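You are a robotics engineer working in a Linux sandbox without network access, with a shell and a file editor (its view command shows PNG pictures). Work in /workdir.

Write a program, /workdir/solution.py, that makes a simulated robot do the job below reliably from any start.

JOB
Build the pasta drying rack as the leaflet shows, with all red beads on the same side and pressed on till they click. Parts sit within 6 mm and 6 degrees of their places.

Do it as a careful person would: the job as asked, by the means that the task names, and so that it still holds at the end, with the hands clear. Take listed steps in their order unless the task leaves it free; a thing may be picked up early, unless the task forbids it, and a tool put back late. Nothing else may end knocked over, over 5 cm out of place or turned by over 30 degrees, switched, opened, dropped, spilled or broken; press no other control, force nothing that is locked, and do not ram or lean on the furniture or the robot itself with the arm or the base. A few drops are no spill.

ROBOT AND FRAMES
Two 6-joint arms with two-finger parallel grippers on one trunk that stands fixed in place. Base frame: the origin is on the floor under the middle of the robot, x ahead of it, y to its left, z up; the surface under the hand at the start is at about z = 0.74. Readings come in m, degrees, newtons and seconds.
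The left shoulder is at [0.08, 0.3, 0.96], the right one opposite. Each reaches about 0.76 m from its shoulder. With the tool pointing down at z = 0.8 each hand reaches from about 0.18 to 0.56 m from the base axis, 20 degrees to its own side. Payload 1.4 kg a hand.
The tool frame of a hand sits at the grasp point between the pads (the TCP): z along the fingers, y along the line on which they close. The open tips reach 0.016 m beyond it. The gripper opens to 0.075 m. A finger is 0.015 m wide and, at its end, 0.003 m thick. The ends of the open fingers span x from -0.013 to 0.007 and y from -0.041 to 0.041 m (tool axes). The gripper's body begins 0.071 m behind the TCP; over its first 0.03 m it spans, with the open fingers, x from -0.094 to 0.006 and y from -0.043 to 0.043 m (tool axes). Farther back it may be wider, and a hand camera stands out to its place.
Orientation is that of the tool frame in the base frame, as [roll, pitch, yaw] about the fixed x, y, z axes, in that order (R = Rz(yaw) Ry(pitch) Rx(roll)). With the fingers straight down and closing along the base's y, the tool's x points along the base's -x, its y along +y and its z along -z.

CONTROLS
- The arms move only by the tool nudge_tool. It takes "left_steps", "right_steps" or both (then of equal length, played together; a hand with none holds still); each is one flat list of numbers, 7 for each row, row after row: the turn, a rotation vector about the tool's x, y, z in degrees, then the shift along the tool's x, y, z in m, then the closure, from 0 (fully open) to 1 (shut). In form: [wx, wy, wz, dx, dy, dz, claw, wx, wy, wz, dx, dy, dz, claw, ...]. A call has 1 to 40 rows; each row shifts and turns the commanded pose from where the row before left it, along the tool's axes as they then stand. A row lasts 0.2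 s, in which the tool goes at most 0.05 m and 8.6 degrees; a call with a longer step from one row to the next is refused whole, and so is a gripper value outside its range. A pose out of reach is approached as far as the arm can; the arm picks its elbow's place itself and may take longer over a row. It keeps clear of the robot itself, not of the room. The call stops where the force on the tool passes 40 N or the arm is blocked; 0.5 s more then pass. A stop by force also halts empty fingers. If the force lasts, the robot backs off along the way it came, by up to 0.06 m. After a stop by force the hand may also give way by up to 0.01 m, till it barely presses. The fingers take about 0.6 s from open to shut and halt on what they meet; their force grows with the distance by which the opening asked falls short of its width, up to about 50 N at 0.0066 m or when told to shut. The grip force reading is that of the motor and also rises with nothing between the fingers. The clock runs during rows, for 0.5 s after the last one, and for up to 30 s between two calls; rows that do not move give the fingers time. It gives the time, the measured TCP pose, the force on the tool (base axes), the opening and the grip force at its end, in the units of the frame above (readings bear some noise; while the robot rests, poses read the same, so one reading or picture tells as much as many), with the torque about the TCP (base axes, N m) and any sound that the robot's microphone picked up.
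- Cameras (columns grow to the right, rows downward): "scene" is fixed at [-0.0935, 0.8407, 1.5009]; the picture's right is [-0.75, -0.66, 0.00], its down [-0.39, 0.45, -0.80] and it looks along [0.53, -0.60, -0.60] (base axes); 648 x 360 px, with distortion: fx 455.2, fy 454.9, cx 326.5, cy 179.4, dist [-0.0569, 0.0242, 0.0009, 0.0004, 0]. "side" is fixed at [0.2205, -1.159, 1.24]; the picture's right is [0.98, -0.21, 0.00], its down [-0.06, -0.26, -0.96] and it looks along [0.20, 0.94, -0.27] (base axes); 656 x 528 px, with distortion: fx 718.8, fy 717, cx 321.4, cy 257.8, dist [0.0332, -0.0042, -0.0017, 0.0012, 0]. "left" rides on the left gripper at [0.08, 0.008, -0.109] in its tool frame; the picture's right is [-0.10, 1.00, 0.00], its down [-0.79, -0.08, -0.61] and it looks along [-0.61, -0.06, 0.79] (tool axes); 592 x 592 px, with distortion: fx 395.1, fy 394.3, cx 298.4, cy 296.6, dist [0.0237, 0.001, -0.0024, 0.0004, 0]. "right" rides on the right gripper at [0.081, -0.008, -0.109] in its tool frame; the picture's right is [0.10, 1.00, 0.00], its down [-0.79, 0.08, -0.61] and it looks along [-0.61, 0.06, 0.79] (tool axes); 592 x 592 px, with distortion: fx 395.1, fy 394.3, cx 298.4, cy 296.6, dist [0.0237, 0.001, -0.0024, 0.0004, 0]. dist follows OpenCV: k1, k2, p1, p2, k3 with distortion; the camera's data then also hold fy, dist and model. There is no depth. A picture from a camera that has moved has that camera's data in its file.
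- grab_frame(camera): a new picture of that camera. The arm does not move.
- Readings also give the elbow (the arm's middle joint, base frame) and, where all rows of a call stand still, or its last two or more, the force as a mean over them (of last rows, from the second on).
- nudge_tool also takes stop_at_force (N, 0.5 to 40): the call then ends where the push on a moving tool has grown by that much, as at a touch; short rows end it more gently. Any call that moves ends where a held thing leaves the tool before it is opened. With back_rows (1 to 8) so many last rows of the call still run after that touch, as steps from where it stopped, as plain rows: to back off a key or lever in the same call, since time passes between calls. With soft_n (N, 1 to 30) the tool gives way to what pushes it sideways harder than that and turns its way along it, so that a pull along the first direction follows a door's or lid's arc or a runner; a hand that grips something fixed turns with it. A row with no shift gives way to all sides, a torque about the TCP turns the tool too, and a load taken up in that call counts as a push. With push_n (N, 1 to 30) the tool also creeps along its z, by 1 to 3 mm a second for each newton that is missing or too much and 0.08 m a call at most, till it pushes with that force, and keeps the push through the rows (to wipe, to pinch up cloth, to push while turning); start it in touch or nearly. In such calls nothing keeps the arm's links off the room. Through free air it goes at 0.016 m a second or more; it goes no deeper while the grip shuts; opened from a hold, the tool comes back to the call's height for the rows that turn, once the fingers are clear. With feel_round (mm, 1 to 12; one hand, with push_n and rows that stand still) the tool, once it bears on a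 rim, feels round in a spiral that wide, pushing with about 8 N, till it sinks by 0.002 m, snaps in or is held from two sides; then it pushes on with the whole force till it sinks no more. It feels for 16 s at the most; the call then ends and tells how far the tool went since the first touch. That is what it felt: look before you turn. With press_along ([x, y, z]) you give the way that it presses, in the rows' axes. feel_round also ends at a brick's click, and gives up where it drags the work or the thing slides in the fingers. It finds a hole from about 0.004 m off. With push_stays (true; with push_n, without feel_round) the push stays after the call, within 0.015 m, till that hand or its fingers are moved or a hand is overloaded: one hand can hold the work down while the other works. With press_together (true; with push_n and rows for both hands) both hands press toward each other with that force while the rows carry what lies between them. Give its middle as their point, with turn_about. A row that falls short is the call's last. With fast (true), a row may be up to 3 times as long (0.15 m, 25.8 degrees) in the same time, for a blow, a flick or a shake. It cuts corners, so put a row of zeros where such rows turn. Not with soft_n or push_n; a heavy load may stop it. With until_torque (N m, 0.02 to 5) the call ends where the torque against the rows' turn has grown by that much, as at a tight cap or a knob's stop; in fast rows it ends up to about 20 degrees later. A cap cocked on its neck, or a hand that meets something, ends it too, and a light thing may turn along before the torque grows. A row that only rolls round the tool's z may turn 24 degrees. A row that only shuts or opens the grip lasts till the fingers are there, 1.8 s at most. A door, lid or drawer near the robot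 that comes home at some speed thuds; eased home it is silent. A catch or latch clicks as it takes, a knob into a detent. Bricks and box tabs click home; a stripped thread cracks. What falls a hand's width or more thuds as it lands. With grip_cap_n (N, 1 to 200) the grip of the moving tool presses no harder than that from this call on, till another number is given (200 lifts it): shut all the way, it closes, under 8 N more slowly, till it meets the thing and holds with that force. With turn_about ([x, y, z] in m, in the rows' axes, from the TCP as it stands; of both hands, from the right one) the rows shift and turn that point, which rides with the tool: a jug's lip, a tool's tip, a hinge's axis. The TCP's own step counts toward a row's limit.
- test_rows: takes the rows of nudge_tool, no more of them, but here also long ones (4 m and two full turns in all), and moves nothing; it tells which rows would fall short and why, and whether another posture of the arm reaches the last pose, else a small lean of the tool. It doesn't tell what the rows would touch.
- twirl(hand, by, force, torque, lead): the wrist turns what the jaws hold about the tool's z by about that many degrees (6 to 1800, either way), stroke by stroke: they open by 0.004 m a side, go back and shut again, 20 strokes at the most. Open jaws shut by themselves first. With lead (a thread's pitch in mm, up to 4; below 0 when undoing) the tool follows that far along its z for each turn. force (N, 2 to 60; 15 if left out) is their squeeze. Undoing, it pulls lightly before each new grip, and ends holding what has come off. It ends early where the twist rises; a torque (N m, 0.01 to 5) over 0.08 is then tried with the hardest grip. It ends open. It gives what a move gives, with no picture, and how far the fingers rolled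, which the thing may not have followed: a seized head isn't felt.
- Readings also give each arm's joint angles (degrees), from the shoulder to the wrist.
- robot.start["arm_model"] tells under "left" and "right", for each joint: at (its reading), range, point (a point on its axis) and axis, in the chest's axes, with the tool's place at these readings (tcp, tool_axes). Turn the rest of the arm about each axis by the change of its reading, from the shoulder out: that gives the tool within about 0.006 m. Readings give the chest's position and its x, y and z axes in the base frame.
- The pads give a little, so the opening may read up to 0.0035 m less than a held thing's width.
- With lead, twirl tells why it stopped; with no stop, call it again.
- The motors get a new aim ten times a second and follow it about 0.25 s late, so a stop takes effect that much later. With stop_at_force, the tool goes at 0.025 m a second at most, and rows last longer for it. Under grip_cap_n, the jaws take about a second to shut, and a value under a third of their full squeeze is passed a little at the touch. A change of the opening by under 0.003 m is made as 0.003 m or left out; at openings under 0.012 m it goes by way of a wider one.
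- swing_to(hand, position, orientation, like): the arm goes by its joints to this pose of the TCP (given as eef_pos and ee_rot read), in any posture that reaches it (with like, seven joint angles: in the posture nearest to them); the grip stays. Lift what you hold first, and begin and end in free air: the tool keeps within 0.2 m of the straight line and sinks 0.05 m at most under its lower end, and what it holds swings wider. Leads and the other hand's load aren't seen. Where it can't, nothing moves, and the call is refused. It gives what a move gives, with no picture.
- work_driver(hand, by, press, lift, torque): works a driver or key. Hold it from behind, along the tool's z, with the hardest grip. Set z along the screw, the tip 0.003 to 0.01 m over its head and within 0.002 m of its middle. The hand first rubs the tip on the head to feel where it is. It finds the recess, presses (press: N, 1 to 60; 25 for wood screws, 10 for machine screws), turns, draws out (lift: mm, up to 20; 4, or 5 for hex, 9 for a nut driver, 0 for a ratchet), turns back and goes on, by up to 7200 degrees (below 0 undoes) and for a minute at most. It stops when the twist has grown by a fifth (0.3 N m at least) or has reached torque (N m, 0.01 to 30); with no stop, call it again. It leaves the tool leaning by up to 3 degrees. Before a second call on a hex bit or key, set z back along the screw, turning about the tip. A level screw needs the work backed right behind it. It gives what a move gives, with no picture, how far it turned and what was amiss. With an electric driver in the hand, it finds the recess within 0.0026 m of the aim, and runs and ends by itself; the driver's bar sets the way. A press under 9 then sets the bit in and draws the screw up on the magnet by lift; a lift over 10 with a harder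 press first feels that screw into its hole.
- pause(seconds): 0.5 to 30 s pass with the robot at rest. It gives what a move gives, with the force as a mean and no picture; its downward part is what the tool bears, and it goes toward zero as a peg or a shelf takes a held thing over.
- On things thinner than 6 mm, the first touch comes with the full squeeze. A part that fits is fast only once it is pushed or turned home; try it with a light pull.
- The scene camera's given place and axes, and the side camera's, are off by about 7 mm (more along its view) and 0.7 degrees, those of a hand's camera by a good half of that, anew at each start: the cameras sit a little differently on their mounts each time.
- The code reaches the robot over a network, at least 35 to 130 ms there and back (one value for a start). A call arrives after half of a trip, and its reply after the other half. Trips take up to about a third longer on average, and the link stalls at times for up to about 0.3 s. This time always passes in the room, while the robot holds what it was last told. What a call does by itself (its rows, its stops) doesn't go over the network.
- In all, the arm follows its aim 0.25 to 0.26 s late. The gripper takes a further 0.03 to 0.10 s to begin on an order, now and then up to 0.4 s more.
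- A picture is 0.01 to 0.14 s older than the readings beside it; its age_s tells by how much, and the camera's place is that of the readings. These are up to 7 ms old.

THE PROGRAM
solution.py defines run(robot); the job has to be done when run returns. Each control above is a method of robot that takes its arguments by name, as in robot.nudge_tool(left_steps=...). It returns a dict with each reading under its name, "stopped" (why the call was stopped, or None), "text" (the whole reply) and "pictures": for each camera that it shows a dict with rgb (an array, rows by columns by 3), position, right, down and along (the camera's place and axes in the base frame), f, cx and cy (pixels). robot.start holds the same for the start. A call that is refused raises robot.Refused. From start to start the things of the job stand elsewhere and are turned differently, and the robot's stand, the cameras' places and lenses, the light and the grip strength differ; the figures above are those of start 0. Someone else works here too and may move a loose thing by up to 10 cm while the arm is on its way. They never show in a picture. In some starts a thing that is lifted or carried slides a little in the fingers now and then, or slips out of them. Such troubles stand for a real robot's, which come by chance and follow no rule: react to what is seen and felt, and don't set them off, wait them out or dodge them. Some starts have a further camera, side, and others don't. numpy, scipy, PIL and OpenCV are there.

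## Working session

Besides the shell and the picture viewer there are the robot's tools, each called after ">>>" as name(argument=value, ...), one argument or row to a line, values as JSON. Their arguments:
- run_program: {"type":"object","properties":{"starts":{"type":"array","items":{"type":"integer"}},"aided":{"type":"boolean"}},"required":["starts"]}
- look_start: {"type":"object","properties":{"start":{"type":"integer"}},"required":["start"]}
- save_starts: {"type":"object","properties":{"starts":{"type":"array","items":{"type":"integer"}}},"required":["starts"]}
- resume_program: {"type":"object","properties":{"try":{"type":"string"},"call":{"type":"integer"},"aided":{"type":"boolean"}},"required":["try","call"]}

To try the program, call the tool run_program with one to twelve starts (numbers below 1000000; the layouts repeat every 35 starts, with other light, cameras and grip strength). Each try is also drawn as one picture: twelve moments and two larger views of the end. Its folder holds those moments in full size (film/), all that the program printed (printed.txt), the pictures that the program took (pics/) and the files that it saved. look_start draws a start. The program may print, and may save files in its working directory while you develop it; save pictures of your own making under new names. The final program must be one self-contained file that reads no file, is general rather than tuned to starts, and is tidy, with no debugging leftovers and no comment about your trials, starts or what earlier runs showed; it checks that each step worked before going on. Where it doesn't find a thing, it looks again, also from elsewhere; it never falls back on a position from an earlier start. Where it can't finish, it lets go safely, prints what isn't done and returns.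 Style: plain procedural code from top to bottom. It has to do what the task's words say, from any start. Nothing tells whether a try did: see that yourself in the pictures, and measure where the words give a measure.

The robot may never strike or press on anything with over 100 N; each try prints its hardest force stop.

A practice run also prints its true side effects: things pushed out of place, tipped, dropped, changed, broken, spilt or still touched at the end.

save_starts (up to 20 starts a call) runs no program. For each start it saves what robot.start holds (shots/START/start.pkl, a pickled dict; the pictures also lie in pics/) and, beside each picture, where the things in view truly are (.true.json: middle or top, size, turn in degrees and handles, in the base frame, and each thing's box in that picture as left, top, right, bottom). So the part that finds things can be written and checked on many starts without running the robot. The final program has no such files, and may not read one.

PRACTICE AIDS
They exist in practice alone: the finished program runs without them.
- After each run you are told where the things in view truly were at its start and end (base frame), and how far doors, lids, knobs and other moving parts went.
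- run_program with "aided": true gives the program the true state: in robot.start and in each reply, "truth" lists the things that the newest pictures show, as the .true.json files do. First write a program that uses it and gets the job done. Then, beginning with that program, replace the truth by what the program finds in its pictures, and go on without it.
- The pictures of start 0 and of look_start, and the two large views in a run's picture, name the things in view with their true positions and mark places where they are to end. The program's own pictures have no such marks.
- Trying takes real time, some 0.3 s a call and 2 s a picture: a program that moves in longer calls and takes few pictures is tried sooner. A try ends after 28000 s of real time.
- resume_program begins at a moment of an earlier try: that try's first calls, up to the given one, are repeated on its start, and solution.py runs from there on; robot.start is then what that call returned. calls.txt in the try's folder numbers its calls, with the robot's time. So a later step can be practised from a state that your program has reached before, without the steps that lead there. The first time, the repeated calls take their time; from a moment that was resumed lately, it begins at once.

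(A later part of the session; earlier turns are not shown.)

```bash
cd /workdir; cat > kin.py <<'E'
import numpy as np
from scipy.spatial.transform import Rotation as Rot
np.set_printoptions(precision=4,suppress=True,linewidth=160)
def rv(v): return Rot.from_rotvec(v).as_matrix()
def lg(R): return Rot.from_matrix(R).as_rotvec()
def T_(R,p):
    T=np.eye(4);T[:3,:3]=R;T[:3,3]=p;return T
def inv(T): return T_(T[:3,:3].T,-T[:3,:3].T@T[:3,3])
def unit(v): v=np.array(v,float);return v/np.linalg.norm(v)
def frame(z,y):
    z=unit(z);y=np.array(y,float);y=unit(y-z*(y@z));return np.column_stack([np.cross(y,z),y,z])
def Rz(d): return rv([0,0,np.radians(d)])
def Ry(d): return rv([0,np.radians(d),0])
def Rx(d): return rv([np.radians(d),0,0])
DOWN=frame([0,0,-1],[0,1,0])
SH={'left':np.array([0.06,0.3,0.96]),'right':np.array([0.06,-0.3,0.96])}
# q = yaw (ccw), shoulder, elbow, wrist pitch, wrist yaw (ccw, 0 straight), roll
LIM=np.array([[-148,148],[-88,118],[2,175],[-88,88],[-88,88],[-118,118]],float)
def fk(h,q,links=False):
    R=Rz(q[0]);p=SH[h]+R@[0.02,0,0];ps=[p]
    R=R@Ry(q[1]);p=p+R@[0,0,0.264];ps.append(p)
    R=R@Ry(q[2]-90);p=p+R@[0.245,0,0.06];ps.append(p)
    R=R@Ry(q[3]);p=p+R@[0.074,0,0];ps.append(p)
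    R=R@Rz(q[4])@Rx(q[5]);p=p+R@[0.1663,0,-0.044]
    T=T_(R@np.array([[0,0,1],[0,1,0],[-1,0,0.]]),p)
    return (T,ps) if links else T
def q_of(h,a):
    s=1 if h=='right' else -1
    return np.array([s*a[0],a[1],a[3],a[4],-s*(a[5]-90),s*a[6]])
def ik(h,T):
    R=T[:3,:3];w=T[:3,3]-R@[0.044,0,0.1663]-SH[h]
    q0=np.degrees(np.arctan2(w[1],w[0]));R0=Rz(q0)
    M=R0.T@R@np.array([[0,0,1],[0,1,0],[-1,0,0.]]).T
    q4=np.degrees(np.arcsin(np.clip(M[1,0],-1,1)));pitch=np.degrees(np.arctan2(-M[2,0],M[0,0]))
    N=(Ry(pitch)@Rz(q4)).T@M;q5=np.degrees(np.arctan2(N[2,1],N[1,1]))
    u=R0.T@w-[0.02,0,0]-Ry(pitch)@[0.074,0,0]
    a,b=0.264,np.hypot(0.245,0.06);d=np.hypot(u[0],u[2])
    c=(d*d-a*a-b*b)/(2*a*b);e=np.arccos(np.clip(c,-1,1))
    q1=np.degrees(np.arctan2(u[0],u[2])-np.arctan2(b*np.sin(e),a+b*np.cos(e)))
    q2=np.degrees(e+np.arctan2(0.06,0.245))
    q3=(pitch-q1-q2+90+180)%360-180
    q=np.array([q0,q1,q2,q3,q4,q5])
    margin=min((q-LIM[:,0]).min(),(LIM[:,1]-q).min(),(a+b-d)*1000)
    return q,margin
E
cat > t.py <<'E'
from kin import *
import pickle
for s in [1,4,44]:
  d=pickle.load(open(f'shots/{s}/start.pkl','rb'))
  for h in SH:
    q=q_of(h,d[h+'_joint angles']);T=fk(h,q)
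    print(h,T[:3,3],d[h+'_eef_pos'],Rot.from_matrix(T[:3,:3]).as_euler('xyz',degrees=True),d[h+'_ee_rot'],q,ik(h,T))
E
python3 t.py
cat > solution.py <<'E'
import sys,os,time,pickle
sys.path.insert(0,'/workdir')
from kin import *
def pose(r,h): return T_(Rot.from_euler('xyz',r[h+'_ee_rot'],degrees=True).as_matrix(),r[h+'_eef_pos'])
def rows(A,B,claw,step=0.03,turn=6):
    n=int(max(1,np.ceil(np.linalg.norm(B[:3,3]-A[:3,3])/step),np.ceil(np.degrees(np.linalg.norm(lg(A[:3,:3].T@B[:3,:3])))/turn)))
    w=lg(A[:3,:3].T@B[:3,:3])/n;d=(B[:3,3]-A[:3,3])/n;R=A[:3,:3];out=[]
    for i in range(n):
        out+= list(np.degrees(w))+list(R.T@d)+[claw];R=R@rv(w)
    return [float(x) for x in out]
def run(robot):
    print(os.getcwd(),[a for a in dir(robot) if not a.startswith('_')])
    r=robot.start
    print(r.keys()); print(r.get('truth'))
    cmd={h:pose(r,h) for h in SH}
    log=[]
    def go(h,T,claw=0):
        t=time.time()
        print('GO',h,T[:3,3],ik(h,T))
        r=robot.nudge_tool(**{h+'_steps':rows(cmd[h],T,claw)})
        cmd[h]=T
        P=pose(r,h)
        print('  err',P[:3,3]-T[:3,3],np.degrees(lg(T[:3,:3].T@P[:3,:3])),list(r['pictures']),time.time()-t,r['time'],r[h+'_ft_force'],r['stopped'])
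        return r
    T=cmd['right'].copy();T[2,3]=1.0
    r=go('right',T);print(r['text']);print(r.keys())
    r=go('right',T);r=go('right',T)
    T=cmd['left'].copy();T[0,3]=0.25;T[1,3]=0.45;T[2,3]=0.92
    r=go('left',T)
    for p,yaw,pit in [([0.40,-0.2,1.05],20,0),([0.45,-0.1,1.05],20,-20),([0.55,-0.05,1.02],15,-25),([0.6,0.0,1.0],15,-15),([0.6,-0.1,1.0],15,-15),([0.52,0.03,0.92],15,0),([0.48,0.05,0.86],15,0),([0.42,0.1,0.98],70,-30),([0.40,-0.0,0.86],15,0),([0.33,-0.05,0.84],15,0),([0.4,-0.3,0.88],0,0),([0.5,-0.3,0.86],0,0)]:
        r=go('right',T_(Rz(yaw)@Ry(pit)@DOWN,p))
        t=time.time();g=robot.grab_frame(camera='right');print(time.time()-t,list(g.keys()),g['text'][:300])
        log.append((r,g))
    pickle.dump(log,open('log.pkl','wb'))
E
```

```text
left [0.3789 0.4071 0.8826] [0.3789, 0.4074, 0.8825] [-179.1478    0.6586 -178.8986] [-179.2, 0.7, -178.9] [17.  26.  94.8 58.8 -1.  15.9] (array([17. , 26. , 94.8, 58.8, -1. , 15.9]), np.float64(29.19999999999999))
right [ 0.397  -0.2987  0.8826] [0.3969, -0.2989, 0.8831] [-179.399     0.0937 -178.8   ] [-179.4, 0.1, -178.8] [ 0.6 26.8 93.7 59.4 -0.6 -0.6] (array([ 0.6, 26.8, 93.7, 59.4, -0.6, -0.6]), np.float64(28.600000000000023))
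left [0.3845 0.2247 0.8908] [0.3847, 0.2248, 0.8906] [178.9647  -1.1217 179.1011] [179.0, -1.1, 179.1] [-12.   26.6  92.3  62.4   0.8 -11.1] (array([-12. ,  26.6,  92.3,  62.4,   0.8, -11.1]), np.float64(25.599999999999994))
right [ 0.3966 -0.3044  0.8828] [0.3961, -0.3045, 0.8829] [-179.2987    0.0902 -179.5001] [-179.3, 0.0, -179.5] [-0.3 26.7 93.8 59.4 -0.7 -0.8] (array([-0.3, 26.7, 93.8, 59.4, -0.7, -0.8]), np.float64(28.600000000000023))
left [0.4834 0.193  0.8839] [0.4833, 0.193, 0.8839] [-179.3318    0.2712  178.7995] [-179.3, 0.2, 178.9] [-12.8  51.2  52.8  75.6  -0.6 -11.6] (array([-12.8,  51.2,  52.8,  75.6,  -0.6, -11.6]), np.float64(12.400000000000091))
right [ 0.3969 -0.3035  0.8824] [0.3969, -0.3036, 0.8823] [-179.1973    0.1888 -179.3001] [-179.2, 0.2, -179.3] [-0.1 26.7 93.9 59.2 -0.8 -0.8] (array([-0.1, 26.7, 93.9, 59.2, -0.8, -0.8]), np.float64(28.80000000000001))
```

>>> run_program(
  starts=[1],
  aided=true,
)

```text
start 1: the program ran to its end; ended at 26 s after 28 calls; force stops 0; side effects: none; picture: runs/004_start1/film.png
truly, at the start (base frame, m): pasta rack foot middle [0.58, -0.013, 0.766], turned 87.0 degrees; flour tray middle [0.499, 0.494, 0.749], turned -41.0 degrees; rack upright middle [0.514, 0.3, 0.867], turned -103.0 degrees; rack upright middle [0.5, 0.238, 0.867], turned -103.0 degrees; drying rod middle [0.549, -0.216, 0.763], turned -102.0 degrees; drying rod middle [0.54, -0.255, 0.763], turned -102.0 degrees; drying rod middle [0.532, -0.294, 0.763], turned -102.0 degrees; drying rod middle [0.523, -0.333, 0.763], turned -102.0 degrees; drying rod middle [0.515, -0.372, 0.763], turned -102.0 degrees; drying rod middle [0.507, -0.411, 0.763], turned -102.0 degrees; end bead middle [0.403, 0.133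, 0.757], turned 171.0 degrees; end bead middle [0.395, 0.08, 0.757], turned 171.0 degrees; end bead middle [0.386, 0.026, 0.757], turned 171.0 degrees; end bead middle [0.378, -0.027, 0.757], turned 171.0 degrees; end bead middle [0.37, -0.08, 0.757], turned 171.0 degrees; end bead middle [0.363, -0.134, 0.757], turned -8.0 degrees
truly, at the end (base frame, m): pasta rack foot middle [0.58, -0.013, 0.766], turned 87.0 degrees; flour tray middle [0.499, 0.494, 0.749], turned -41.0 degrees; rack upright middle [0.514, 0.3, 0.867], turned -103.0 degrees; rack upright middle [0.5, 0.238, 0.867], turned -103.0 degrees; drying rod middle [0.549, -0.216, 0.763], turned -102.0 degrees; drying rod middle [0.54, -0.255, 0.763], turned -102.0 degrees; drying rod middle [0.532, -0.294, 0.763], turned -102.0 degrees; drying rod middle [0.523, -0.333, 0.763], turned -102.0 degrees; drying rod middle [0.515, -0.372, 0.763], turned -102.0 degrees; drying rod middle [0.507, -0.411, 0.763], turned -102.0 degrees; end bead middle [0.403, 0.133, 0.757], turned 171.0 degrees; end bead middle [0.395, 0.08, 0.757], turned 171.0 degrees; end bead middle [0.386, 0.026, 0.757], turned 171.0 degrees; end bead middle [0.378, -0.027, 0.757], turned 171.0 degrees; end bead middle [0.37, -0.08, 0.757], turned 171.0 degrees; end bead middle [0.363, -0.134, 0.757], turned -8.0 degrees
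text', 'taken', 'truth', 'pictures'] taken
GO right [ 0.6 -0.1  1. ] (array([20.3281, 62.1334, 13.7608, 89.1677, -1.3772,  5.1476]), np.float64(-90.3324719280929))
  err [-0.0514 -0.1615 -0.0346] [ 5.977  -8.312  13.7918] [] 0.556910514831543 11.0 [6.2, 0.4, 1.2] None
0.6795845031738281 ['stopped', 'text', 'taken', 'truth', 'pictures'] taken
GO right [0.52 0.03 0.92] (array([34.1913, 71.1738, 13.7608, 95.0654,  0.    , 19.1913]), np.float64(-104.4636571372045))
  err [ 0.     -0.1466 -0.0262] [  1.1909 -11.1618  13.1481] [] 0.7547199726104736 13.1 [-6.2, -2.6, -1.8] None
0.5522761344909668 ['stopped', 'text', 'taken', 'truth', 'pictures'] taken
GO right [0.48 0.05 0.86] (array([38.0033, 76.1005, 13.7608, 90.1387,  0.    , 23.0033]), np.float64(-67.81003722685452))
  err [ 0.0047 -0.1462 -0.0502] [ 2.0816 -6.7213 13.1619] [] 0.4868447780609131 14.4 [6.3, 3.1, -0.2] None
0.5419721603393555 ['stopped', 'text', 'taken', 'truth', 'pictures'] taken
GO right [0.42 0.1  0.98] (array([ 46.0669,  50.7482,  33.458 ,  67.9728,  11.7028, -21.0252]), np.float64(7.603751468740372))
  err [ 0.0118 -0.1321 -0.0547] [15.3339 -3.1218  9.2347] [] 1.0923290252685547 17.4 [4.2, 2.0, 1.0] None
0.7259690761566162 ['stopped', 'text', 'taken', 'truth', 'pictures'] taken
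GO right [ 0.4  -0.    0.86] (array([39.1485, 56.8439, 47.8453, 75.3108,  0.    , 24.1485]), np.float64(12.689240179865976))
  err [ 0.0036 -0.1149 -0.0489] [  0.8749 -11.1902  11.9324] [] 1.0650408267974854 20.3 [-3.6, -1.5, 0.7] None
0.5472269058227539 ['stopped', 'text', 'taken', 'truth', 'pictures'] taken
GO right [ 0.33 -0.05  0.84] (array([39.9105, 35.5587, 90.1969, 54.2444,  0.    , 24.9105]), np.float64(33.75556609883208))
  err [-0.0081 -0.1045 -0.0717] [ 2.1157 -7.0201 13.1638] [] 0.505129337310791 21.6 [2.1, 1.3, -1.6] None
0.5201599597930908 ['stopped', 'text', 'taken', 'truth', 'pictures'] taken
GO right [ 0.4  -0.3   0.88] (array([ 0.    , 27.6938, 92.9979, 59.3082,  0.    ,  0.    ]), np.float64(28.691759062942992))
  err [-0.0682 -0.1143 -0.0648] [  0.0101 -11.018   14.5217] [] 0.9881644248962402 24.3 [-2.9, 1.1, -0.7] None
0.7054862976074219 ['stopped', 'text', 'taken', 'truth', 'pictures'] taken
GO right [ 0.5  -0.3   0.86] (array([ 0.    , 53.5327, 54.0043, 72.463 ,  0.    ,  0.    ]), np.float64(15.536957757998891))
  err [-0.0652 -0.1414 -0.041 ] [ -0.1038 -12.5298  13.4724] [] 0.5472826957702637 25.8 [-2.9, 1.8, 0.8] None
0.51973557472229 ['stopped', 'text', 'taken', 'truth', 'pictures'] taken
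```

```bash
cd /workdir; ls runs/004_start1 runs/004_start1/pics; cut -c1-400 runs/004_start1/printed.txt | head -70; cat runs/004_start1/calls.txt | cut -c1-200 | head
```

```text
runs/004_start1:
calls.txt
film
film.png
log.pkl
pics
printed.txt
solution.py

runs/004_start1/pics:
000_left.json
000_left.png
000_right.json
000_right.png
000_scene.json
000_scene.png
000_side.json
000_side.png
007_right.json
007_right.png
009_right.json
009_right.png
011_right.json
011_right.png
013_right.json
013_right.png
016_right.json
016_right.png
018_right.json
018_right.png
020_right.json
020_right.png
023_right.json
023_right.png
025_right.json
025_right.png
027_right.json
027_right.png
030_right.json
030_right.png
032_right.json
032_right.png
/workdir/runs/004_start1 ['Refused', 'start']
dict_keys(['stopped', 'text', 'time', 'left_eef_pos', 'left_ee_rot', 'left_ft_force', 'left_ft_torque', 'left_width', 'left_grasp_force', 'left_joint angles', 'left_elbow', 'right_eef_pos', 'right_ee_rot', 'right_ft_force', 'right_ft_torque', 'right_width', 'right_grasp_force', 'right_joint angles', 'right_elbow', 'chest position', 'chest axes', 'truth', 'pictures', 'arm_model'])
[{'name': 'pasta rack foot', 'centre': [0.58, -0.013, 0.766], 'size': [0.27, 0.15, 0.052], 'yaw': 87.0, 'tilt': 0, 'foot_top_z': [0.74, 0.792]}, {'name': 'flour tray', 'centre': [0.499, 0.494, 0.749], 'size': [0.156, 0.11, 0.018], 'yaw': -41.0, 'tilt': 0, 'foot_top_z': [0.74, 0.758]}, {'name': 'rack upright', 'centre': [0.514, 0.3, 0.867], 'size': [0.016, 0.236, 0.23], 'yaw': -103.0, 'tilt': 0, 'f
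GO right [ 0.3969 -0.2989  1.    ] (array([ 0.5655, 25.0012, 69.381 , 85.5112, -0.5989, -0.6345]), np.float64(2.4888342117844786))
  err [ 0.0058  0.0008 -0.0084] [ 0.0992 -0.7011 -0.0921] [] 0.6314280033111572 1.4 [-0.6, 0.4, -1.0] None
time: 1.4
left_eef_pos: [0.3789, 0.4076, 0.8825]
left_ee_rot: [-179.2, 0.7, -178.8]
left_ft_force: [-0.9, 0.0, 0.6]
left_ft_torque: [-0.01, -0.04, 0.0]
left_width: 0.075
left_grasp_force: 0.0
left_joint angles: [-17.1, 26.0, 0.0, 94.8, 58.8, 89.0, -15.9]
left_elbow: [0.19, 0.3399, 1.1973]
right_eef_pos: [0.4027, -0.2981, 0.9916]
right_ee_rot: [-179.3, 0.8, -178.7]
right_ft_force: [-0.6, 0.4, -1.0]
right_ft_torque: [0.02, -0.06, 0.04]
right_width: 0.075
right_grasp_force: 0.0
right_joint angles: [0.7, 25.5, 0.0, 70.6, 83.2, 90.6, -0.6]
right_elbow: [0.1929, -0.2982, 1.198]
right joints allow a turn about the tool's z of: [120.0, -120.0]
chest position: [-0.0, -0.0, 0.96]
chest axes: [[1.0, 0.0, 0.0], [0.0, 1.0, 0.0], [0.0, 0.0, 1.0]]
dict_keys(['stopped', 'text', 'time', 'left_eef_pos', 'left_ee_rot', 'left_ft_force', 'left_ft_torque', 'left_width', 'left_grasp_force', 'left_joint angles', 'left_elbow', 'right_eef_pos', 'right_ee_rot', 'right_ft_force', 'right_ft_torque', 'right_width', 'right_grasp_force', 'right_joint angles', 'right_elbow', "right joints allow a turn about the tool's z of", 'chest position', 'chest axes', '
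GO right [ 0.3969 -0.2989  1.    ] (array([ 0.5655, 25.0012, 69.381 , 85.5112, -0.5989, -0.6345]), np.float64(2.4888342117844786))
  err [-0.0016  0.0008 -0.007 ] [ 0.0008  1.0989 -0.1115] [] 0.33542609214782715 2.2 [-0.4, -0.4, -1.7] None
GO right [ 0.3969 -0.2989  1.    ] (array([ 0.5655, 25.0012, 69.381 , 85.5112, -0.5989, -0.6345]), np.float64(2.4888342117844786))
  err [-0.0016  0.0008 -0.0069] [ 0.0007  0.9989 -0.1105] [] 0.34464073181152344 3.0 [-1.1, -0.5, -2.7] None
GO left [0.25 0.45 0.92] (array([ 33.4359,   2.9116, 115.2775,  61.6473,  -1.0503,  32.3393]), np.float64(26.352683632929825))
  err [0.0042 0.0016 0.0005] [-0.7215 -0.5102 -1.2959] [] 0.6729331016540527 4.6 [1.5, 1.6, -0.4] None
GO right [ 0.4  -0.2   1.05] (array([ 16.7881,  35.8012,  40.5335, 103.6652,   0.    ,  -3.2119]), np.float64(-15.665237152817895))
  err [-0.0049 -0.0733 -0.0452] [ 0.5715  0.2749 14.4988] [] 0.4371645450592041 5.6 [-2.9, -1.2, -1.9] None
0.8171217441558838 ['stopped', 'text', 'taken', 'truth', 'pictures'] taken
GO right [ 0.45 -0.1   1.05] (array([27.4116, 35.7008, 40.5432, 83.91  , -2.5287,  6.9692]), np.float64(4.090027978209946))
  err [ 0.0111 -0.0927 -0.0399] [ 4.5727  1.0065 12.6308] [] 0.6148567199707031 7.2 [-4.9, -1.6, -2.3] None
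0.5501415729522705 ['stopped', 'text', 'taken', 'truth', 'pictures'] taken
GO right [ 0.55 -0.05  1.02] (array([27.7286, 57.7256, 13.7608, 84.0553, -5.343 , 11.5698]), np.float64(-39.354414393367065))
  err [ 0.0283 -0.1154 -0.0363] [ 5.6418 -2.1114 11.9455] [] 0.5663547515869141 8.7 [-3.4, -1.2, -1.7] None
0.5123581886291504 ['stopped', 'text', 'taken', 'truth', 'pictures'] taken
GO right [0.6 0.  1. ] (array([29.0668, 63.8849, 13.7608, 87.7847, -3.6067, 13.6056]), np.float64(-128.1421769831522))
  err [-0.0272 -0.1673 -0.0164] [  4.7532 -10.8402  12.4902] [] 0.32369256019592285 9.6 [-2.2, -0.5, 0.7] None
0.5214283466339111 ['stopped', 'text', 'taken', 'truth', 'pictures'] taken
GO right [ 0.6 -0.1  1. ] (array([20.3281, 62.1334, 13.7608, 89.1677, -1.3772,  5.1476]), np.float64(-90.3324719280929))
  err [-0.0514 -0.1615 -0.0346] [ 5.977  -8.312  13.7918] [] 0.556910514831543 11.0 [6.2, 0.4, 1.2] None
0.6795845031738281 ['stopped', 'text', 'taken', 'truth', 'pictures'] taken
GO right [0.52 0.03 0.92] (array([34.1913, 71.1738, 13.7608, 95.0654,  0.    , 19.1913]), np.float64(-104.4636571372045))
  err [ 0.     -0.1466 -0.0262] [  1.1909 -11.1618  13.1481] [] 0.7547199726104736 13.1 [-6.2, -2.6, -1.8] None
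0.5522761344909668 ['stopped', 'text', 'taken', 'truth', 'pictures'] taken
GO right [0.48 0.05 0.86] (array([38.0033, 76.1005, 13.7608, 90.1387,  0.    , 23.0033]), np.float64(-67.81003722685452))
  err [ 0.0047 -0.1462 -0.0502] [ 2.0816 -6.7213 13.1619] [] 0.4868447780609131 14.4 [6.3, 3.1, -0.2] None
0.5419721603393555 ['stopped', 'text', 'taken', 'truth', 'pictures'] taken
GO right [0.42 0.1  0.98] (array([ 46.0669,  50.7482,  33.458 ,  67.9728,  11.7028, -21.0252]), np.float64(7.603751468740372))
  err [ 0.0118 -0.1321 -0.0547] [15.3339 -3.1218  9.2347] [] 1.0923290252685547 17.4 [4.2, 2.0, 1.0] None
0.7259690761566162 ['stopped', 'text', 'taken', 'truth', 'pictures'] taken
GO right [ 0.4  -0.    0.86] (array([39.1485, 56.8439, 47.8453, 75.3108,  0.    , 24.1485]), np.float64(12.689240179865976))
  err [ 0.0036 -0.1149 -0.0489] [  0.8749 -11.1902  11.9324] [] 1.0650408267974854 20.3 [-3.6, -1.5, 0.7] None
0.5472269058227539 ['stopped', 'text', 'taken', 'truth', 'pictures'] taken
GO right [ 0.33 -0.05  0.84] (array([39.9105, 35.5587, 90.1969, 54.2444,  0.    , 24.9105]), np.float64(33.75556609883208))
  err [-0.0081 -0.1045 -0.0717] [ 2.1157 -7.0201 13.1638] [] 0.505129337310791 21.6 [2.1, 1.3, -1.6] None
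0.5201599597930908 ['stopped', 'text', 'taken', 'truth', 'pictures'] taken
GO right [ 0.4  -0.3   0.88] (array([ 0.    , 27.6938, 92.9979, 59.3082,  0.    ,  0.    ]), np.float64(28.691759062942992))
  err [-0.0682 -0.1143 -0.0648] [  0.0101 -11.018   14.5217] [] 0.9881644248962402 24.3 [-2.9, 1.1, -0.7] None
0.7054862976074219 ['stopped', 'text', 'taken', 'truth', 'pictures'] taken
GO right [ 0.5  -0.3   0.86] (array([ 0.    , 53.5327, 54.0043, 72.463 ,  0.    ,  0.    ]), np.float64(15.536957757998891))
  err [-0.0652 -0.1414 -0.041 ] [ -0.1038 -12.5298  13.4724] [] 0.5472826957702637 25.8 [-2.9, 1.8, 0.8] None
0.51973557472229 ['stopped', 'text', 'taken', 'truth', 'pictures'] taken
1 1.4 s nudge_tool
2 2.2 s nudge_tool
3 3.0 s nudge_tool
4 4.6 s nudge_tool
5 5.6 s nudge_tool
6 5.7 s grab_frame
7 7.2 s nudge_tool
8 7.2 s grab_frame
9 8.7 s nudge_tool
10 8.8 s grab_frame
```

View /workdir/runs/004_start1/film.png

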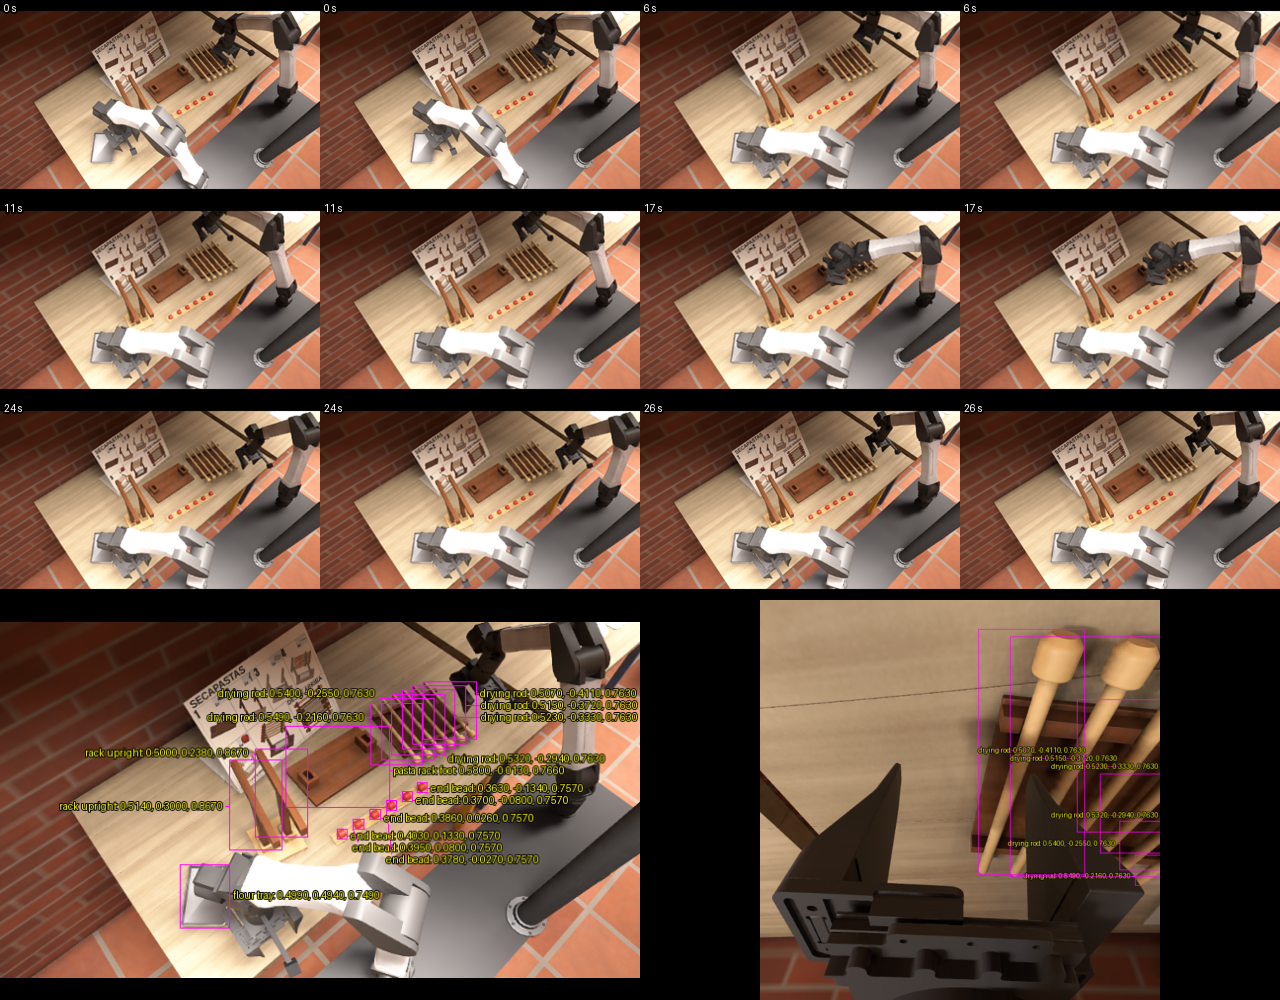

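```bash
cd /workdir; cat > dev.py <<'E'
import sys,os,time,pickle
from kin import *
def pose(r,h): return T_(Rot.from_euler('xyz',r[h+'_ee_rot'],degrees=True).as_matrix(),r[h+'_eef_pos'])
def rel(A,B,claw):
    D=inv(A)@B
    return [float(x) for x in list(np.degrees(lg(D[:3,:3])))+list(D[:3,3])+[claw]]
def line(A,B,step=0.025,turn=5):
    w=lg(A[:3,:3].T@B[:3,:3]);d=B[:3,3]-A[:3,3]
    n=int(max(1,np.ceil(np.linalg.norm(d)/step),np.ceil(np.degrees(np.linalg.norm(w))/turn)))
    return [T_(A[:3,:3]@rv(w*i/n),A[:3,3]+d*i/n) for i in range(1,n+1)]
def jline(h,A,B,deg=4):
    qa=ik(h,A)[0];qb=ik(h,B)[0];n=int(max(1,np.ceil(abs(qb-qa).max()/deg)))
    return [fk(h,qa+(qb-qa)*i/n) for i in range(1,n+1)]
class Dev:
    def __init__(s,robot):
        s.robot=robot;s.r=robot.start;s.cmd={h:pose(s.r,h) for h in SH};s.claw={h:0 for h in SH};s.log=[]
    def path(s,h,Ts,hold=1,**kw):
        Ts=list(Ts)+[Ts[-1]]*hold
        for k in range(0,len(Ts),40):
            rows=[];A=s.cmd[h]
            for B in Ts[k:k+40]:
                rows+=rel(A,B,s.claw[h]);A=B
            s.r=s.robot.nudge_tool(**{h+'_steps':rows},**kw);s.cmd[h]=A
        P=pose(s.r,h)
        print(h,'to',A[:3,3],'err',(P[:3,3]-A[:3,3])*1000,np.degrees(lg(P[:3,:3]@A[:3,:3].T)).round(1),'F',s.r[h+'_ft_force'],s.r[h+'_width'],s.r['stopped'],s.r['time'])
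        return s.r
    def go(s,h,T,joint=True,**kw):
        q,m=ik(h,T)
        if m<1: print('UNREACHABLE',T[:3,3],q,m);return None
        return s.path(h,jline(h,s.cmd[h],T) if joint else line(s.cmd[h],T),**kw)
    def grip(s,h,c,**kw):
        s.claw[h]=c;return s.path(h,[s.cmd[h]],hold=3,**kw)
    def snap(s,c):
        g=s.robot.grab_frame(camera=c);s.log.append(dict(cam=c,pic=g['pictures'][c],truth=g.get('truth'),r={k:v for k,v in s.r.items() if k not in('pictures',)},cmd=dict(s.cmd)))
        import cv2
        cv2.imwrite(f'v{len(s.log)-1:02d}.png',g['pictures'][c]['rgb'][:,:,::-1]);print('snap',len(s.log)-1)
    def save(s): pickle.dump(s.log,open('log.pkl','wb'))
E
cat > solution.py <<'E'
import sys
sys.path.insert(0,'/workdir')
from dev import *
def run(robot):
    d=Dev(robot)
    d.go('left',T_(Rz(20)@DOWN,[0.27,0.45,0.93]))
    d.go('right',T_(Ry(-20)@DOWN,[0.40,-0.3,1.0]))
    for p,yaw,pit in [([0.5,-0.15,1.05],20,-40),([0.62,-0.05,1.05],15,-50),([0.68,-0.08,1.0],10,-55),([0.66,0.0,1.0],15,-60),([0.55,-0.05,0.95],20,-30),([0.57,-0.1,0.86],20,-20),([0.54,-0.13,0.85],60,-20),([0.5,0.0,0.9],60,-20),([0.5,0.08,1.0],70,-60),([0.5,0.14,0.99],75,-65),([0.5,0.1,0.9],75,-45),([0.40,0.0,0.9],35,-10),([0.35,-0.06,0.82],35,0),([0.35,-0.16,0.80],70,-20),([0.35,-0.2,0.9],20,0),([0.42,-0.3,0.84],0,0),([0.55,-0.3,0.86],0,-20),([0.45,-0.35,0.95],0,-20)]:
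        if d.go('right',T_(Rz(yaw)@Ry(pit)@DOWN,p)): d.snap('right')
    for p,yaw,pit in [([0.42,0.47,0.88],20,0),([0.47,0.49,0.82],20,0),([0.40,0.47,0.95],0,-20),([0.48,0.43,1.02],-50,-60),([0.35,0.35,1.05],-10,-50),([0.3,0.3,0.95],-10,-50),([0.35,0.28,0.85],-10,-20)]:
        if d.go('left',T_(Rz(yaw)@Ry(pit)@DOWN,p)): d.snap('left')
    d.grip('left',1);d.snap('left');d.grip('left',0.5);d.snap('left')
    d.grip('right',1);d.snap('right');d.grip('right',0.5);d.snap('right')
    d.snap('scene');d.snap('side')
    d.save()
E
```

```text
(no output)
```

>>> run_program(
  starts=[1],
  aided=true,
)

```text
start 1: the program ran to its end; ended at 73 s after 58 calls; force stops 0; side effects: tallarin upright is still touched; picture: runs/005_start1/film.png
truly, at the start (base frame, m): pasta rack foot middle [0.58, -0.013, 0.766], turned 87.0 degrees; flour tray middle [0.499, 0.494, 0.749], turned -41.0 degrees; rack upright middle [0.514, 0.3, 0.867], turned -103.0 degrees; rack upright middle [0.5, 0.238, 0.867], turned -103.0 degrees; drying rod middle [0.549, -0.216, 0.763], turned -102.0 degrees; drying rod middle [0.54, -0.255, 0.763], turned -102.0 degrees; drying rod middle [0.532, -0.294, 0.763], turned -102.0 degrees; drying rod middle [0.523, -0.333, 0.763], turned -102.0 degrees; drying rod middle [0.515, -0.372, 0.763], turned -102.0 degrees; drying rod middle [0.507, -0.411, 0.763], turned -102.0 degrees; end bead middle [0.403, 0.133, 0.757], turned 171.0 degrees; end bead middle [0.395, 0.08, 0.757], turned 171.0 degrees; end bead middle [0.386, 0.026, 0.757], turned 171.0 degrees; end bead middle [0.378, -0.027, 0.757], turned 171.0 degrees; end bead middle [0.37, -0.08, 0.757], turned 171.0 degrees; end bead middle [0.363, -0.134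, 0.757], turned -8.0 degrees
truly, at the end (base frame, m): pasta rack foot middle [0.58, -0.013, 0.766], turned 87.0 degrees; flour tray middle [0.574, 0.463, 0.749], turned -41.0 degrees; rack upright middle [0.525, 0.298, 0.868], turned -103.0 degrees; rack upright middle [0.511, 0.235, 0.868], turned -103.0 degrees; drying rod middle [0.549, -0.216, 0.763], turned -102.0 degrees; drying rod middle [0.54, -0.255, 0.763], turned -102.0 degrees; drying rod middle [0.532, -0.294, 0.763], turned -102.0 degrees; drying rod middle [0.523, -0.333, 0.763], turned -102.0 degrees; drying rod middle [0.515, -0.372, 0.763], turned -102.0 degrees; drying rod middle [0.507, -0.411, 0.763], turned -102.0 degrees; end bead middle [0.403, 0.133, 0.757], turned 171.0 degrees; end bead middle [0.395, 0.08, 0.757], turned 171.0 degrees; end bead middle [0.386, 0.026, 0.757], turned 171.0 degrees; end bead middle [0.378, -0.027, 0.757], turned 171.0 degrees; end bead middle [0.37, -0.08, 0.757], turned 171.0 degrees; end bead middle [0.363, -0.134, 0.757], turned -8.0 degrees
 12.8
snap 3
right to [ 0.54 -0.13  0.85] err [ -5.7   1.9 -16.9] [-1.3  1.9 -0.4] F [6.5, 2.8, -0.7] 0.075 None 16.0
snap 4
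right to [0.5 0.  0.9] err [1.8 0.9 9.4] [ 1.1 -1.1  0.6] F [-7.3, -4.4, -1.5] 0.075 None 18.3
snap 5
right to [0.5  0.08 1.  ] err [  5.2  -3.5 -17. ] [-1.9  0.9 -0.8] F [5.6, 3.8, 1.0] 0.075 None 21.8
snap 6
right to [0.5  0.14 0.99] err [ 0.6 -9.4 -1. ] [-1.4  0.3 -0.9] F [-5.8, -3.9, -1.2] 0.075 None 23.3
snap 7
right to [0.5 0.1 0.9] err [-0.7  0.1 11.9] [ 1.5 -0.3 -0. ] F [-7.2, -4.1, -0.8] 0.075 None 25.4
snap 8
right to [ 0.4 -0.   0.9] err [  5.3   1.  -13.2] [0.1 0.8 0.3] F [5.2, 3.3, -0.5] 0.075 None 28.1
snap 9
right to [ 0.35 -0.06  0.82] err [-6.   0.5 -8.6] [-1.6  1.2 -0.2] F [2.9, 4.7, -1.3] 0.075 None 30.4
snap 10
right to [ 0.35 -0.16  0.8 ] err [-4.8  0.7 -6. ] [-1.5  1.2 -0.5] F [2.9, 2.1, -1.5] 0.075 None 33.9
snap 11
right to [ 0.35 -0.2   0.9 ] err [-4.6  2.2 -6.1] [0.4 1.  1.3] F [-0.9, 0.3, -1.3] 0.075 None 37.0
snap 12
right to [ 0.42 -0.3   0.84] err [-6.7  3.2  4.7] [0.3 0.2 0.8] F [-4.7, -0.5, -0.7] 0.075 None 39.0
snap 13
right to [ 0.55 -0.3   0.86] err [-3.4  5.3  8.5] [0.5 0.1 0.7] F [-5.5, 0.4, -0.3] 0.075 None 41.0
snap 14
right to [ 0.45 -0.35  0.95] err [ 6.1  0.9 -2.7] [-0.6 -0.3 -0.4] F [3.4, -0.2, 0.8] 0.075 None 43.3
snap 15
left to [0.42 0.47 0.88] err [-1.   1.3  3.6] [-0.1 -1.2 -0.4] F [-5.1, -1.8, -0.9] 0.075 None 46.2
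snap 16
left to [0.47 0.49 0.82] err [-1.5  1.9  5.6] [-0.1 -1.2 -0.3] F [-6.9, -2.5, -1.0] 0.075 None 48.2
snap 17
left to [0.4  0.47 0.95] err [-1.  -2.  -4.8] [-0.1  1.8  0.7] F [3.6, 1.8, 1.0] 0.075 None 51.3
snap 18
left to [0.48 0.43 1.02] err [-1.7 -1.8  0.5] [1.2 0.7 0.4] F [-3.2, -4.4, -2.5] 0.075 None 54.9
snap 19
left to [0.35 0.35 1.05] err [-1.5  1.1  1.9] [-0.2  0.4 -0.7] F [1.4, 1.0, 2.1] 0.075 None 58.8
snap 20
left to [0.3  0.3  0.95] err [-1.9  0.   3.3] [-0.   0.9 -0.7] F [1.4, 1.9, 1.7] 0.075 None 61.3
snap 21
left to [0.35 0.28 0.85] err [-1.1  0.3 -0.1] [-0.6 -0.4 -0.8] F [-3.0, 1.9, -0.9] 0.075 None 64.6
snap 22
left to [0.35 0.28 0.85] err [-1.   0.6 -0.3] [-0.4 -0.2 -0.6] F [-2.8, 1.1, -0.3] 0.0 None 66.7
snap 23
left to [0.35 0.28 0.85] err [-1.   0.5 -0.3] [-0.4 -0.2 -0.6] F [-4.3, 0.7, -0.3] 0.0381 None 68.4
snap 24
right to [ 0.45 -0.35  0.95] err [ 3.4  0.7 -3.1] [-0.3  0.  -0.3] F [2.9, -0.5, 0.6] 0.0 None 70.3
snap 25
right to [ 0.45 -0.35  0.95] err [ 3.3  0.6 -3.1] [-0.3  0.  -0.3] F [1.9, -0.3, 0.4] 0.0381 None 72.2
snap 26
snap 27
snap 28
```

```bash
cd /workdir; cat > mont.py <<'E'
import cv2,numpy as np,sys
def mont(files,cols=3,out='tmp/m.png',rot=True,scale=1):
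    ims=[]
    for f in files:
        im=cv2.imread(f) if isinstance(f,str) else f
        if im is None: continue
        if rot and im.shape[0]==im.shape[1]: im=im[::-1,::-1].copy()
        if scale!=1: im=cv2.resize(im,None,fx=scale,fy=scale,interpolation=cv2.INTER_CUBIC if scale>1 else cv2.INTER_AREA)
        if isinstance(f,str): cv2.putText(im,f.split('/')[-1],(5,15),0,0.5,(0,255,255),1)
        ims.append(im)
    H=max(i.shape[0] for i in ims);W=max(i.shape[1] for i in ims)
    rows=(len(ims)+cols-1)//cols;M=np.zeros((rows*H,cols*W,3),np.uint8)
    for k,i in enumerate(ims): M[k//cols*H:k//cols*H+i.shape[0],k%cols*W:k%cols*W+i.shape[1]]=i
    cv2.imwrite(out,M)
if __name__=='__main__':
    import argparse
    p=argparse.ArgumentParser();p.add_argument('files',nargs='+');p.add_argument('-c',type=int,default=3);p.add_argument('-o',default='tmp/m.png');p.add_argument('-s',type=float,default=1);p.add_argument('-n',action='store_true')
    a=p.parse_args();mont(a.files,a.c,a.o,not a.n,a.s)
E
python3 mont.py runs/005_start1/v0[0-8].png; python3 mont.py runs/005_start1/v09.png runs/005_start1/v1[0-7].png -o tmp/m2.png; python3 mont.py runs/005_start1/v1[89].png runs/005_start1/v2[0-6].png -o tmp/m3.png
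```

```text
(no output)
```

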